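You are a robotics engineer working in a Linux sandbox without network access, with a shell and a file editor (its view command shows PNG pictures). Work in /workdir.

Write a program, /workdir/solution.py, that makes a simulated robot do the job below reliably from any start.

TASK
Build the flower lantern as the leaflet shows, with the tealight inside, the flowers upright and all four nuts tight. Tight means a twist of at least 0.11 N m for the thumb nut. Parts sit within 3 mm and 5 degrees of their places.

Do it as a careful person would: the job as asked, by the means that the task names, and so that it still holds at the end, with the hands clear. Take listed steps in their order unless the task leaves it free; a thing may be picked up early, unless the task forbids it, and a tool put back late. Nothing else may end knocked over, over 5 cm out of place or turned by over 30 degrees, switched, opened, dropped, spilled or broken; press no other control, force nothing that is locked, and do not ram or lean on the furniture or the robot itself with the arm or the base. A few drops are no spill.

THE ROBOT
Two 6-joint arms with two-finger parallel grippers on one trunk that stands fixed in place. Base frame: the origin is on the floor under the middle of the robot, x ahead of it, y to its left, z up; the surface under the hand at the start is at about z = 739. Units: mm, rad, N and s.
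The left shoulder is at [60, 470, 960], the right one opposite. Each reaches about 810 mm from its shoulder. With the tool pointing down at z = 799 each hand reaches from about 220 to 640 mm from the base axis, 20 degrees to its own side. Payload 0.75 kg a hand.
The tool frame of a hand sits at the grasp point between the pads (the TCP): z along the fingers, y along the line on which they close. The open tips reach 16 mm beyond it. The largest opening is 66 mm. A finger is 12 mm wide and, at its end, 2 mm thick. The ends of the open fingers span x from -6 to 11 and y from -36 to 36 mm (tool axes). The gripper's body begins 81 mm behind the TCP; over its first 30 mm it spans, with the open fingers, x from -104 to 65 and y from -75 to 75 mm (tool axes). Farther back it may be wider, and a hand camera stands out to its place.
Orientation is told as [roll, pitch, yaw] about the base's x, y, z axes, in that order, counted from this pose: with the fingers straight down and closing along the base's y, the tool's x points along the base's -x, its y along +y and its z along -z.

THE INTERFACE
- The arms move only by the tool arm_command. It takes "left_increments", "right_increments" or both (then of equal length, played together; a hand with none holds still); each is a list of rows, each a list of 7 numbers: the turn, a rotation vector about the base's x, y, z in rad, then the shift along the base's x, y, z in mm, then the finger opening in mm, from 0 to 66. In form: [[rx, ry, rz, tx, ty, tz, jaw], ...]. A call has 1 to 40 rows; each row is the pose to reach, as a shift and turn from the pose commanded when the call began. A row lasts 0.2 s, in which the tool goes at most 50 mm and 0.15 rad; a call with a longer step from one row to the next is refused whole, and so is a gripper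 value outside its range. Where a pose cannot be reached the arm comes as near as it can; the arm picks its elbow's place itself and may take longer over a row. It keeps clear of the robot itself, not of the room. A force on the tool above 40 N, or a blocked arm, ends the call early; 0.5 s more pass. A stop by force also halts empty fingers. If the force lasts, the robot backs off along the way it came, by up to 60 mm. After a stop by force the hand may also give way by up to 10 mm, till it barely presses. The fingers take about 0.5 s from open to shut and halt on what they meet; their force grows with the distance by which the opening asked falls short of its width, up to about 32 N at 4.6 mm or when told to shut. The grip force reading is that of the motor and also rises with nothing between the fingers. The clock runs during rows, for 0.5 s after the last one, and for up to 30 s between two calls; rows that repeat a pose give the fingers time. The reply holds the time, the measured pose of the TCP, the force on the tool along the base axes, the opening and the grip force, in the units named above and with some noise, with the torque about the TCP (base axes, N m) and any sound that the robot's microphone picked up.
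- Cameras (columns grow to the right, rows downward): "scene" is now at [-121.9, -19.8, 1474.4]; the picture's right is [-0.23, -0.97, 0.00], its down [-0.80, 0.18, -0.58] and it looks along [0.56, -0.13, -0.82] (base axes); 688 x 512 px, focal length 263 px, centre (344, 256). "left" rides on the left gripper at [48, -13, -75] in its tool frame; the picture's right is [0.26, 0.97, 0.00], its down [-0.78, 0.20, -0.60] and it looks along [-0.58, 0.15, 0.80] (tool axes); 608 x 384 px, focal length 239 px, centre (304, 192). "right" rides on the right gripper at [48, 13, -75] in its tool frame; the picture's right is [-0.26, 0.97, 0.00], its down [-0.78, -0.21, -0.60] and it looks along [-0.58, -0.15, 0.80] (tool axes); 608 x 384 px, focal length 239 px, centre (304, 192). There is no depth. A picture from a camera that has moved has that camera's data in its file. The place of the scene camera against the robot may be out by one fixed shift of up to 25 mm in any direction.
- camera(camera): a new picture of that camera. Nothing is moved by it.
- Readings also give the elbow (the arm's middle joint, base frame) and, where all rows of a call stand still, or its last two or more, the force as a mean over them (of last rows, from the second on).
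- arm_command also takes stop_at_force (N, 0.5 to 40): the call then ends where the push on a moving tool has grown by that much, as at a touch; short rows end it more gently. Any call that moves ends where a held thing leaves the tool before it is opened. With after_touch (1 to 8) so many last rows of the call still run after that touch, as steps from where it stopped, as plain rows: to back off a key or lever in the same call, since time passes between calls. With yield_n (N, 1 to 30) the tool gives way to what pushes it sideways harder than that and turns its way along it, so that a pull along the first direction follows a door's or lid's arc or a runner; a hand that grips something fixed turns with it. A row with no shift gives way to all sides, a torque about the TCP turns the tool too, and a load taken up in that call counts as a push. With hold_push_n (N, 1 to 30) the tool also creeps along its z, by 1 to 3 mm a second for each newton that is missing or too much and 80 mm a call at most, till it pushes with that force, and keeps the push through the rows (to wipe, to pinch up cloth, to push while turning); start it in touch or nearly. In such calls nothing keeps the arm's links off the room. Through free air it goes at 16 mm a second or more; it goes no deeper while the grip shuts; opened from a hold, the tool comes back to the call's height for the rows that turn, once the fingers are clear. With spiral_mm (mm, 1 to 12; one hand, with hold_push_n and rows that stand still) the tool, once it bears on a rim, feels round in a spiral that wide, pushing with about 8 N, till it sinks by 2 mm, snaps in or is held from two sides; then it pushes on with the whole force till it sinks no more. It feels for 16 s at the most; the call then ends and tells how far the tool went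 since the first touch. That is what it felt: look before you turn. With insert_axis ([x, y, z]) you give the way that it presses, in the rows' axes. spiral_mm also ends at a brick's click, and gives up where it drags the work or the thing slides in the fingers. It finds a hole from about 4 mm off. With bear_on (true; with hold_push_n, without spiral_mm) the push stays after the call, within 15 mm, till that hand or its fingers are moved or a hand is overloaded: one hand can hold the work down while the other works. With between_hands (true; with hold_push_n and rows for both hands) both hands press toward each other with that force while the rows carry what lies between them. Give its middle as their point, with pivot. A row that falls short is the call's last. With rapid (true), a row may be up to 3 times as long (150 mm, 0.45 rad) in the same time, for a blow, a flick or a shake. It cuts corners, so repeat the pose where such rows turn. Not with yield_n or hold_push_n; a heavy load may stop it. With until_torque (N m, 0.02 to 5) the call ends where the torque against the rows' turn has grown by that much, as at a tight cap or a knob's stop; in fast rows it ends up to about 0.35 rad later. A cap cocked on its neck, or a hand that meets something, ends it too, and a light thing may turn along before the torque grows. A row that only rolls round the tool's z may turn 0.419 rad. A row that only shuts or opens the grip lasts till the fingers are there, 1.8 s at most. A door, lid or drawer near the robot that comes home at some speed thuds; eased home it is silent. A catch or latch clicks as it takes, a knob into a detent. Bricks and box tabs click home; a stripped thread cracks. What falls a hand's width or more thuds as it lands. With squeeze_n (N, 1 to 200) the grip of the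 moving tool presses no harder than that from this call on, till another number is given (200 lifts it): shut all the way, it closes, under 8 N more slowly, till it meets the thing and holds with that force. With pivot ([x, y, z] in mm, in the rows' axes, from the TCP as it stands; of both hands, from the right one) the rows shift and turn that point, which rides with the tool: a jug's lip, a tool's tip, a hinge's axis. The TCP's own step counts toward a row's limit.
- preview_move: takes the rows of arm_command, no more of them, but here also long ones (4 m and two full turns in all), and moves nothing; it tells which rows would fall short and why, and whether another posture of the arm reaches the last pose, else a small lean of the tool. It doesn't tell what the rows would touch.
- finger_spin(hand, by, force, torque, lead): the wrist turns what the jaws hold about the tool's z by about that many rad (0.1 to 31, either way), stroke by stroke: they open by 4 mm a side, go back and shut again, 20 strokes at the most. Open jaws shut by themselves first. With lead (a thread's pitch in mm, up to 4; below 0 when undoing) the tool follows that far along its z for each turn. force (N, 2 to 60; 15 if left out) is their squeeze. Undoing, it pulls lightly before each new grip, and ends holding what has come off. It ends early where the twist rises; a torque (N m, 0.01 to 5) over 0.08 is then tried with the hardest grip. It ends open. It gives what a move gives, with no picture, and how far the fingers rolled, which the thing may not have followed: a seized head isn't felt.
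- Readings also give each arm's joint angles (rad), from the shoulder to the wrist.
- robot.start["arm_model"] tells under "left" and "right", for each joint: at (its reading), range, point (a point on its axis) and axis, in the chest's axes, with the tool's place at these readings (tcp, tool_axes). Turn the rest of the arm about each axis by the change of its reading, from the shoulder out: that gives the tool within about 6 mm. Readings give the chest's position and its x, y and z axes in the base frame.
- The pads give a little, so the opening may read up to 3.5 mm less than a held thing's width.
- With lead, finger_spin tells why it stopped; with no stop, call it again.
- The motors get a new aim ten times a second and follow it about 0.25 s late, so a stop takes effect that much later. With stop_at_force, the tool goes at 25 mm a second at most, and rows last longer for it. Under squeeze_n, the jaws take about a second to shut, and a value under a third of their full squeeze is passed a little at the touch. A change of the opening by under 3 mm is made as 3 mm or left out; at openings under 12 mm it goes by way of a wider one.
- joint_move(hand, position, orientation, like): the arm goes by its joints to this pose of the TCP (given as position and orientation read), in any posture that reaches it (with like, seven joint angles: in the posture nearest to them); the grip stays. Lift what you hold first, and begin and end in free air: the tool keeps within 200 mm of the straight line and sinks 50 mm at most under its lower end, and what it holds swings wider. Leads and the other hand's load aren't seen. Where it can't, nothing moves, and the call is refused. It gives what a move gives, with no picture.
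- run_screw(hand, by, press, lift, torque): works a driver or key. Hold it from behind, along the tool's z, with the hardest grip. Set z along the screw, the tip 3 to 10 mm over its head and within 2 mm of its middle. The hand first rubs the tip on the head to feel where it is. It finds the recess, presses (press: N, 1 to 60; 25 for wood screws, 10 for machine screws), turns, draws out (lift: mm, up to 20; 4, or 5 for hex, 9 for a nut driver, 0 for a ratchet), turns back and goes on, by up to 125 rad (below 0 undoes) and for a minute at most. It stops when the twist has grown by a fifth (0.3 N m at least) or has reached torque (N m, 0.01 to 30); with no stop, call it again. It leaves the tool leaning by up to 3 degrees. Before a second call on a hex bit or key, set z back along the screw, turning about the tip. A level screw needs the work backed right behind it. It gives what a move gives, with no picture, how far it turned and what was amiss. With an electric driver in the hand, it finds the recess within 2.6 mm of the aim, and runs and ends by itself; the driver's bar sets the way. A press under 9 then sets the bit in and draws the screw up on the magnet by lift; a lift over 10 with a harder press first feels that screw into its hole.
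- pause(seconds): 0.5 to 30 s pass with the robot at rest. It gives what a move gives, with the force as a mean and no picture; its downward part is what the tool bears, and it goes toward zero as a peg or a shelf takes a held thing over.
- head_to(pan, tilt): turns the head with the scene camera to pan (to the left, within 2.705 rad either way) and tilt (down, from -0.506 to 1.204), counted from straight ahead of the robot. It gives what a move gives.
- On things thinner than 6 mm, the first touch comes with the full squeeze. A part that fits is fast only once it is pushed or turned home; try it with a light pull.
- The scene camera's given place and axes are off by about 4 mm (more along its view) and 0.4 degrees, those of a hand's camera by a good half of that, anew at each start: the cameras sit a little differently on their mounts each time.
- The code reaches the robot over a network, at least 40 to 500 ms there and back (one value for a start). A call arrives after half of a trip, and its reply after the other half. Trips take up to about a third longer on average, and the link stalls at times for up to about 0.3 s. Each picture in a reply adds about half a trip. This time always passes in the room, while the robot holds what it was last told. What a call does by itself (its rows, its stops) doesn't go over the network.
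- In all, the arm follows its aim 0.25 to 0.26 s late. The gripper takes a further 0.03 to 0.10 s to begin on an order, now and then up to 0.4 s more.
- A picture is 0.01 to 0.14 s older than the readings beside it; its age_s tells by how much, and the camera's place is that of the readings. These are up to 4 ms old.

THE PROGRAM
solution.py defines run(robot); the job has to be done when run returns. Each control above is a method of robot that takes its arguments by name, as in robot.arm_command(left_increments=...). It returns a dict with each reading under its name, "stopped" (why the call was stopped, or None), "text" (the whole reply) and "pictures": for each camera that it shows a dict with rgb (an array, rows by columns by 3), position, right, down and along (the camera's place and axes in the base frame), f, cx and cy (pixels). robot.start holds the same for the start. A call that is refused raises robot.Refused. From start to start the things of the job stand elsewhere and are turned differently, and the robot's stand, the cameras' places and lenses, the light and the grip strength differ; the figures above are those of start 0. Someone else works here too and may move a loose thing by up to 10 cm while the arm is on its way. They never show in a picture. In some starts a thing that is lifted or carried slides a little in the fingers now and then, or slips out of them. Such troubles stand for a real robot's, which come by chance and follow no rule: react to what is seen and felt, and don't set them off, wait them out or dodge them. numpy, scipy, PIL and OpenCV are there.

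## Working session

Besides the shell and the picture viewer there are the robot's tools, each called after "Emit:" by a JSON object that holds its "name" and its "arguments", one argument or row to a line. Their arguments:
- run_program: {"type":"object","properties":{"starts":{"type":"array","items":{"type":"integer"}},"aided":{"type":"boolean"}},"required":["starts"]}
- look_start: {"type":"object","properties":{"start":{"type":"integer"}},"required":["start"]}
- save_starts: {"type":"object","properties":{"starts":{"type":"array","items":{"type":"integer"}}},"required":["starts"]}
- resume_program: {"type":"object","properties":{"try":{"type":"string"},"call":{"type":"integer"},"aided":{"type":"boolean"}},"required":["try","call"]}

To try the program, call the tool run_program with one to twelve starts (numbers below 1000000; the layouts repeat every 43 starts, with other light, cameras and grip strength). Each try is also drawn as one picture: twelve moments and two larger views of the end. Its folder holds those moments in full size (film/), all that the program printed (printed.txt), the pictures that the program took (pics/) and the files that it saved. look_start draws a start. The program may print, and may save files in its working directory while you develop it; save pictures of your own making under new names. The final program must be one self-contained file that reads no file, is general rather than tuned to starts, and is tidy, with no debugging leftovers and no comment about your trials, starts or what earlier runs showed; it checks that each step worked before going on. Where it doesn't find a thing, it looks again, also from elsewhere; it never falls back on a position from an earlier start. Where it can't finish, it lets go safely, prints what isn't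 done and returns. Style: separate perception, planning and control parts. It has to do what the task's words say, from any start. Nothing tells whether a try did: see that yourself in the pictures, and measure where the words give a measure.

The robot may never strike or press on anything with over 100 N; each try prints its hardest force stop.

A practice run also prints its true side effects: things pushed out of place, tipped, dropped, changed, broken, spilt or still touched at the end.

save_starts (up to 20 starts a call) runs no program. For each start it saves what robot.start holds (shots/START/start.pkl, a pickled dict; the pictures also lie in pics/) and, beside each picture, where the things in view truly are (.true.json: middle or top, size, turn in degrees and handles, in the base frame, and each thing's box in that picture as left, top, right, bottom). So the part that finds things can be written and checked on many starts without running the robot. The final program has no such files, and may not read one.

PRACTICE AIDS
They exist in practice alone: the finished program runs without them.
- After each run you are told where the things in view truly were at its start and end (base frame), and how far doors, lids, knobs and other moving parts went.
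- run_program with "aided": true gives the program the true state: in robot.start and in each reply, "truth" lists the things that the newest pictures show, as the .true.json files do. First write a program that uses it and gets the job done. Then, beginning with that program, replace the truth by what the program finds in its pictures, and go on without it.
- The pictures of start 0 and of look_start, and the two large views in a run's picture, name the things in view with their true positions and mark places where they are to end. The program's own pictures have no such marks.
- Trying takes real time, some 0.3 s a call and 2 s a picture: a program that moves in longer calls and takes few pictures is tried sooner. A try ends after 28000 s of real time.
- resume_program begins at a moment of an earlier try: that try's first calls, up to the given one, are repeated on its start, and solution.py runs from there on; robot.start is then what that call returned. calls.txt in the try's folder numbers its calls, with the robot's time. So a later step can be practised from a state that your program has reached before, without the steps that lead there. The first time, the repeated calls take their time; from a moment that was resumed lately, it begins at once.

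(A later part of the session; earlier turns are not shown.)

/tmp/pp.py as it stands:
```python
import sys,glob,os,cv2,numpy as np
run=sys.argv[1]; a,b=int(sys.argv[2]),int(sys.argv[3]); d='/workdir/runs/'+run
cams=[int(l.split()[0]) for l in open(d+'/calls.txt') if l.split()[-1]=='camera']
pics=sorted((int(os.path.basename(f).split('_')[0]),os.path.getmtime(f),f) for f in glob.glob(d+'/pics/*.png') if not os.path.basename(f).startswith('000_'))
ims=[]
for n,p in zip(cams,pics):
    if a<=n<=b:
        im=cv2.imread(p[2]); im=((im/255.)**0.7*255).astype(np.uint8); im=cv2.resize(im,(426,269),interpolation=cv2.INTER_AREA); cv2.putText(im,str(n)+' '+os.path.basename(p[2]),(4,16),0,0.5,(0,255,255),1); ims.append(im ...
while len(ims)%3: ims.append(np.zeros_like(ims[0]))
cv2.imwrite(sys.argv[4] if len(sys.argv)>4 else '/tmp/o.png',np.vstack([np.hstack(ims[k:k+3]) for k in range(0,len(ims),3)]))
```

```bash
cd /workdir; cmp solution.py keep050/solution.py && echo same; python3 - <<'E'
import cv2,numpy as np,glob,re
truth={}
ims=[]
for n in range(330,340):
    d=glob.glob(f'/workdir/runs/05[01]_start{n}')[0]
    f=sorted(glob.glob(d+'/film/*.png'))[-1]; im=cv2.imread(f)
    if n==330: print(im.shape)
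    # crop around the lantern: densest dark-brown/pink blob on the board
    b,g,r=[im[...,k].astype(float) for k in range(3)]
    m=((r>1.25*g)&(b>0.95*g)&(r>40)&(b<r)).astype(np.float32); h,w=m.shape; m[:int(.47*h)]=0; m[:,:int(.3*w)]=0; m[:,int(.72*w):]=0
    y,x=np.unravel_index(cv2.blur(m,(35,25)).argmax(),m.shape)
    c=im[max(0,y-60):y+36,x-48:x+48]; c=cv2.resize(c,(288,288),interpolation=cv2.INTER_CUBIC); c=((c/255.)**0.6*255).astype(np.uint8)
    cv2.putText(c,str(n),(4,16),0,0.55,(0,255,255),2); ims.append(c)
cv2.imwrite('/tmp/ends.png',np.vstack([np.hstack(ims[:5]),np.hstack(ims[5:])]))
E
cat /tmp/sv.py; for r in 050_start331 051_start337 051_start338; do echo $r; python3 /tmp/sv.py $r; done
```

```text
same
(400, 640, 3)
import sys
# first call of every survey: 13 + 13 pictures, each after a single travel
for run in sys.argv[1:]:
    L=[l.split() for l in open(f'/workdir/runs/{run}/calls.txt') if l.split() and l.split()[0].isdigit()]
    s=''.join('c' if l[-1]=='camera' else 'a' for l in L)
    import re
    print(run,[(int(L[m.start()][0]),int(L[m.end()-1][0])) for m in re.finditer(r'(?:a{1,3}c){22,}',s)])
050_start331
050_start331 [(7, 64), (793, 850)]
051_start337
051_start337 [(7, 64), (280, 337)]
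051_start338
051_start338 [(7, 64), (711, 768)]
```

View /tmp/ends.png

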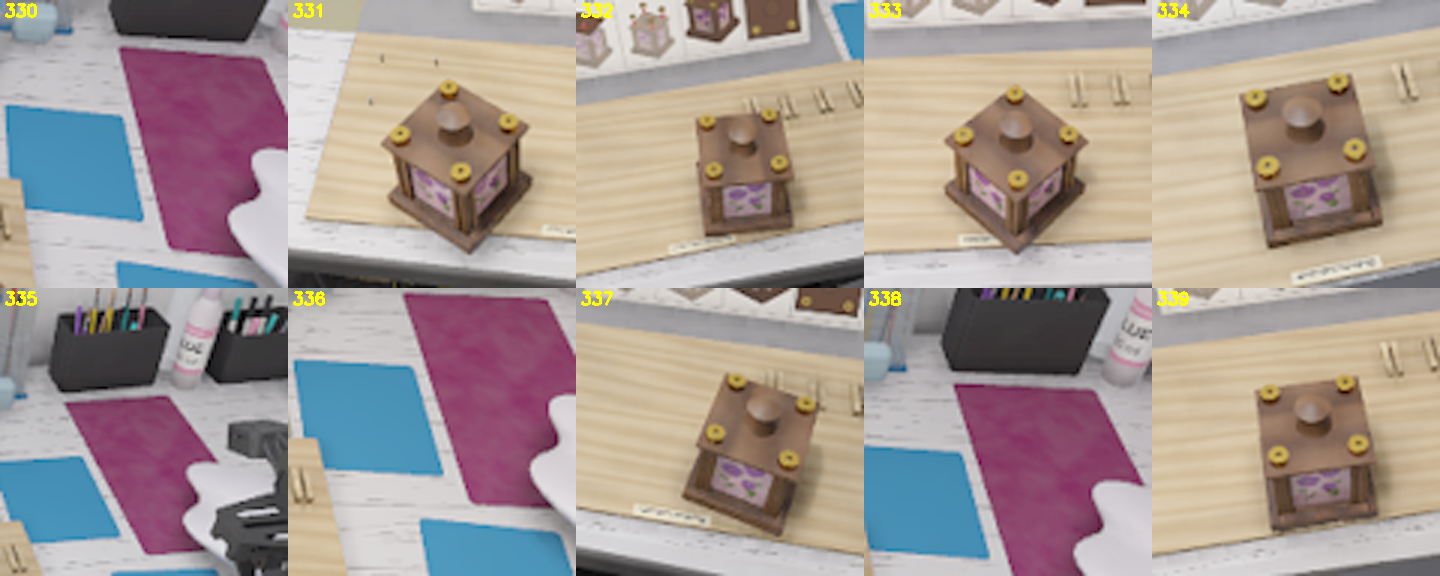

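```bash
cd /workdir; python3 - <<'E'
import cv2,numpy as np,glob,os,json
ends=[];ins=[]
for n in range(330,340):
    d=glob.glob(f'/workdir/runs/05[01]_start{n}')[0]
    if n in (330,335,336,338):
        im=cv2.imread(sorted(glob.glob(d+'/film/*.png'))[-1])
        c=cv2.resize(im[190:350,250:440],(342,288),interpolation=cv2.INTER_CUBIC); c=((c/255.)**0.6*255).astype(np.uint8)
        cv2.putText(c,str(n),(4,16),0,0.55,(0,255,255),2); ends.append(c)
    pics=sorted((int(os.path.basename(f).split('_')[0]),f) for f in glob.glob(d+'/pics/*.png') if not os.path.basename(f).startswith('000_'))
    sc=[]
    for _,f in pics:
        im=cv2.imread(f).astype(float); b,g,r=im[...,0],im[...,1],im[...,2]
        pink=(r>1.12*g)&(b>1.0*g)&(r>70)&(r<1.9*g)
        dark=im[200:300,255:275].mean()<60 and im[200:300,335:355].mean()<70
        sc.append(pink[90:170,265:345].mean()*dark)
    k=max(i for i,s in enumerate(sc) if s>0.12 and sc[i-1]>0.12 and sc[i-2]>0.12 and sc[i-3]>0.12)
    im=cv2.imread(pics[k+1][1]); im=cv2.resize(im[:300,70:540],(342,218),interpolation=cv2.INTER_AREA); im=((im/255.)**0.7*255).astype(np.uint8)
    cv2.putText(im,f'{n} {os.path.basename(pics[k+1][1])}',(4,16),0,0.5,(0,255,255),2); ins.append(im)
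ins+= [0*ins[0]]*2
cv2.imwrite('/tmp/ends.png',np.vstack([np.hstack(ends)]+[np.hstack(ins[k:k+4]) for k in (0,4,8)]))
E
python3 /tmp/pp.py 051_start338 655 712 /tmp/o.png
```

```text
(no output)
```

View /tmp/ends.png

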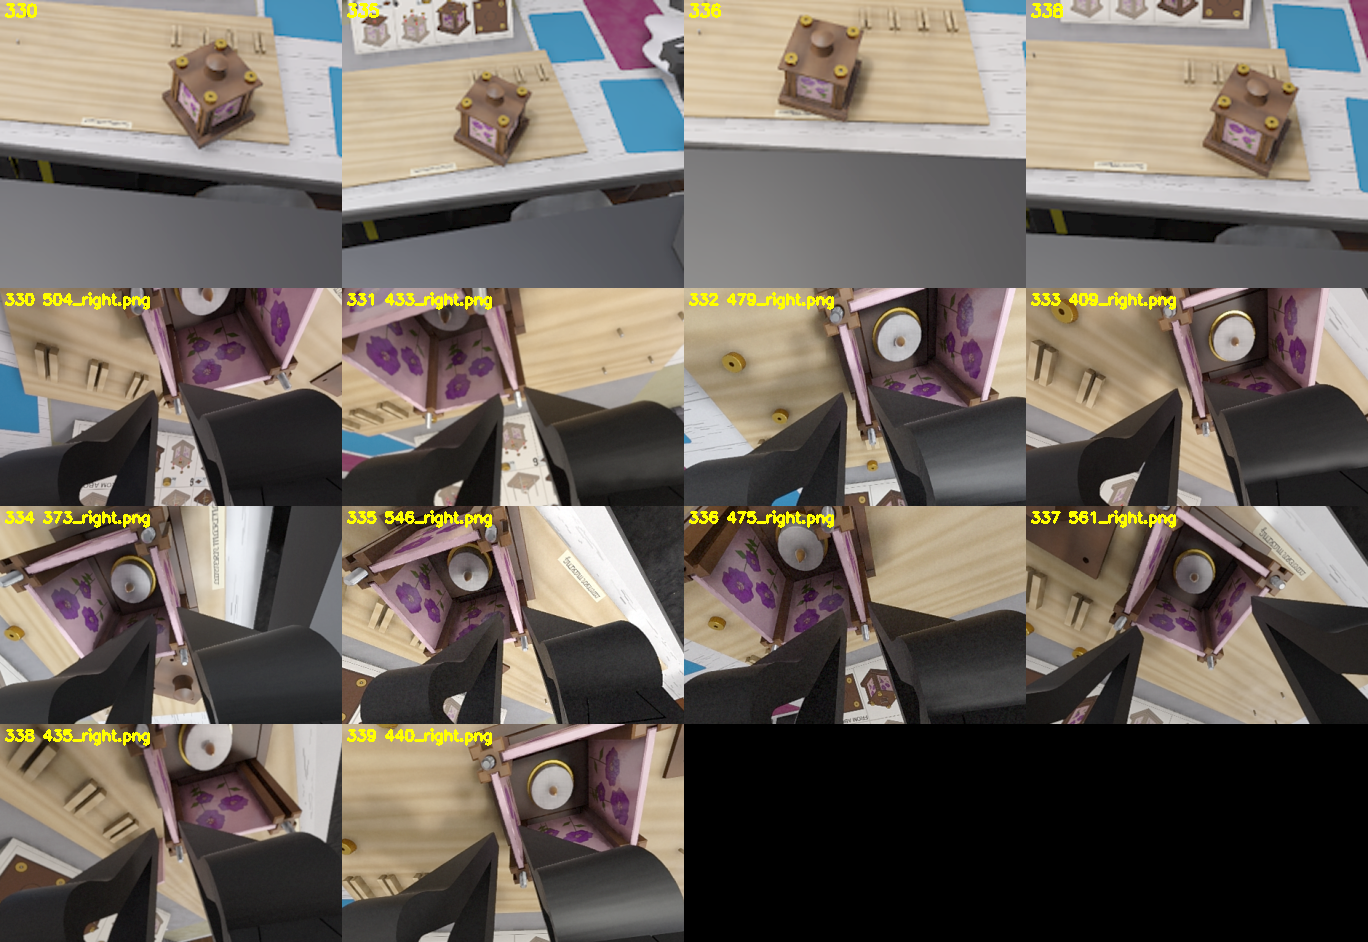

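View /tmp/o.png

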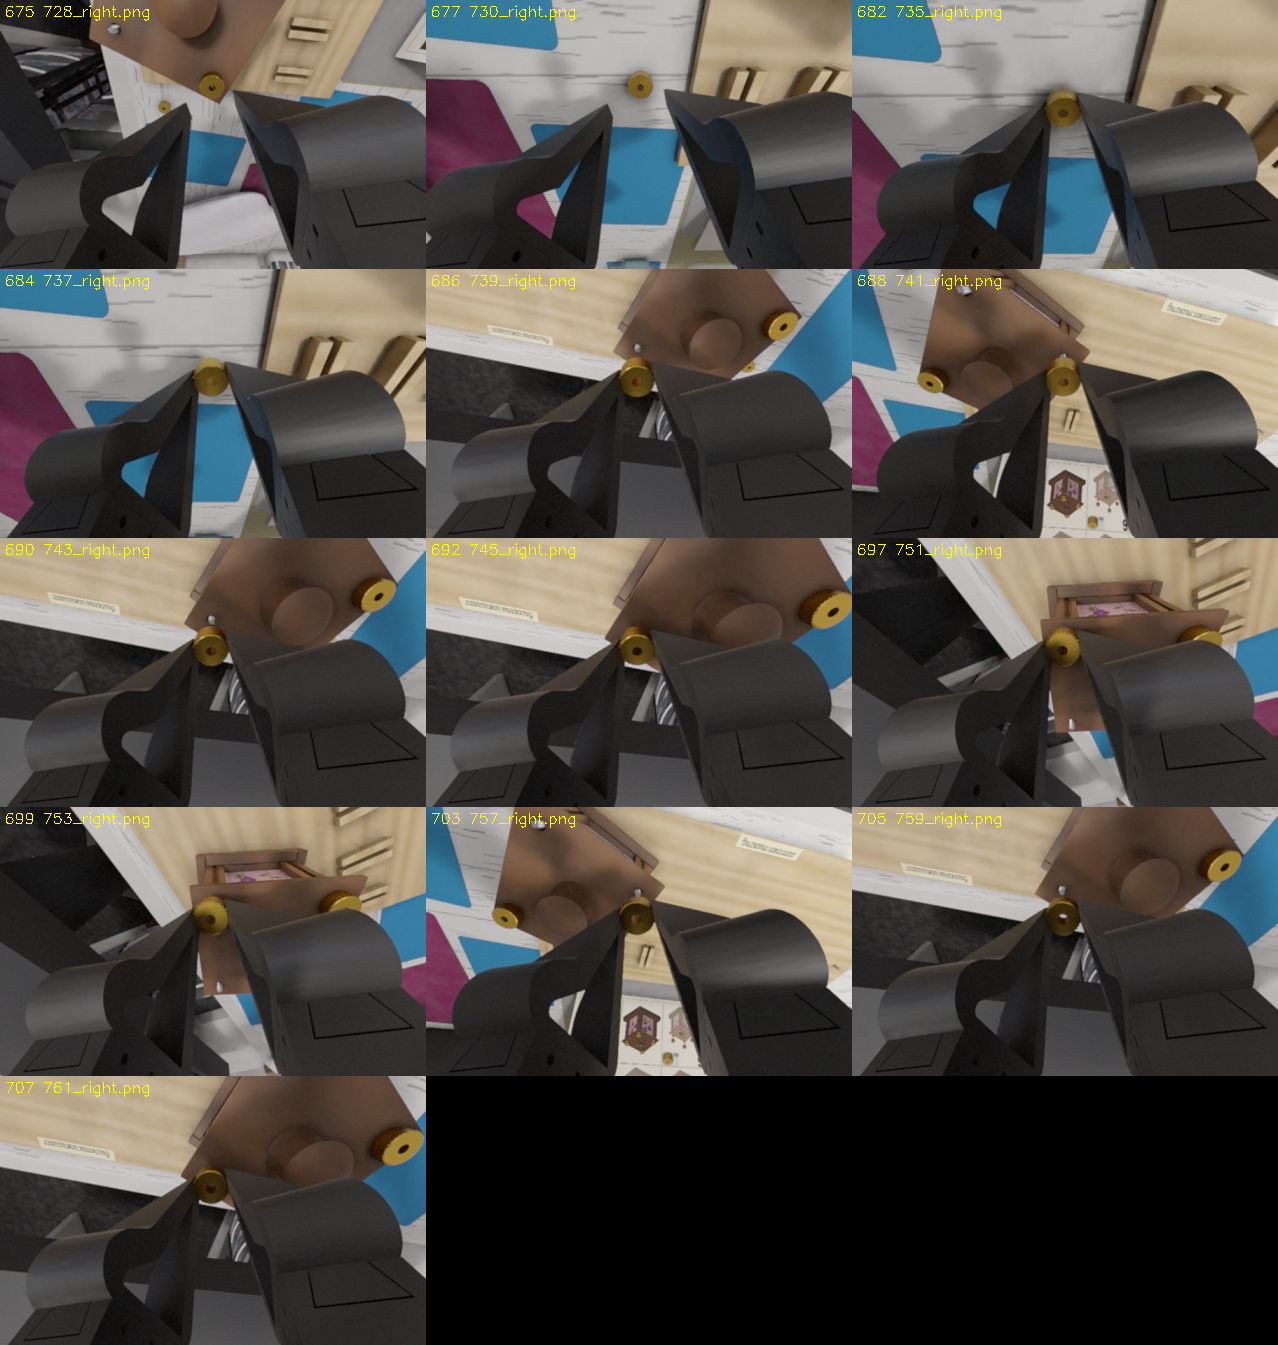

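```bash
cd /workdir; python3 /tmp/pp.py 050_start331 770 794 /tmp/a.png; python3 /tmp/pp.py 051_start337 262 281 /tmp/b.png; python3 -c "
import cv2,numpy as np
cv2.imwrite('/tmp/o.png',np.vstack([cv2.imread('/tmp/a.png'),cv2.imread('/tmp/b.png')]))"; cat runs/05[01]_start33*/printed.txt | sort | uniq -c; cmp solution.py runs/051_start339/solution.py && echo "solution.py is the tried file"
```

```text
     10 The lantern is built.
      1 Trouble: the nut has tipped between the fingers.
      1 Trouble: the nut is not where it was.
      1 Trouble: the roof is not where it was.
solution.py is the tried file
```

View /tmp/o.png

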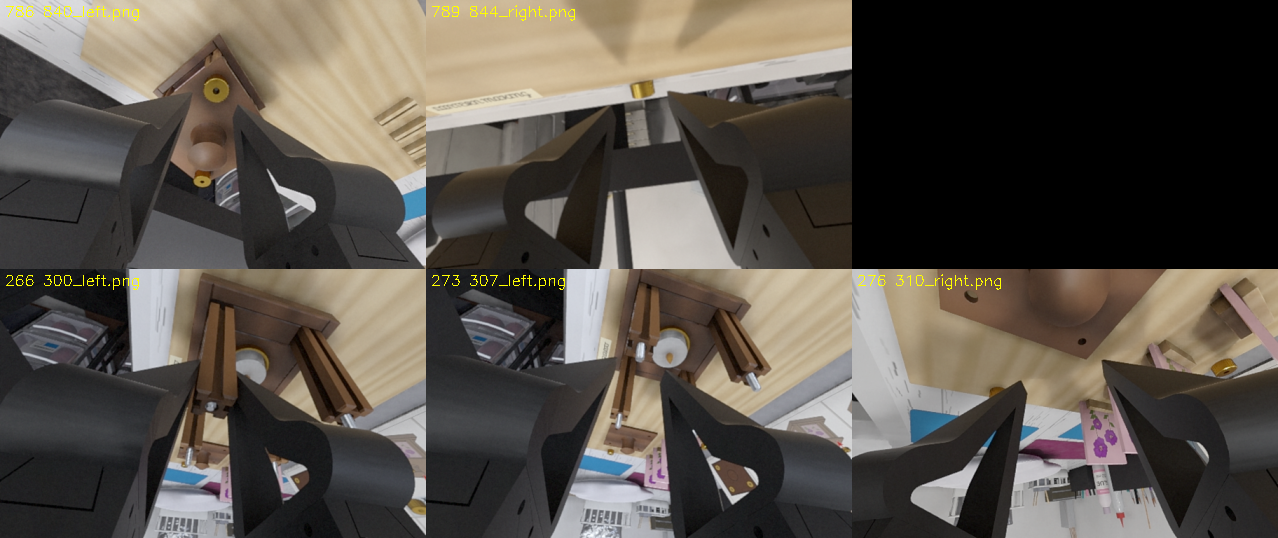

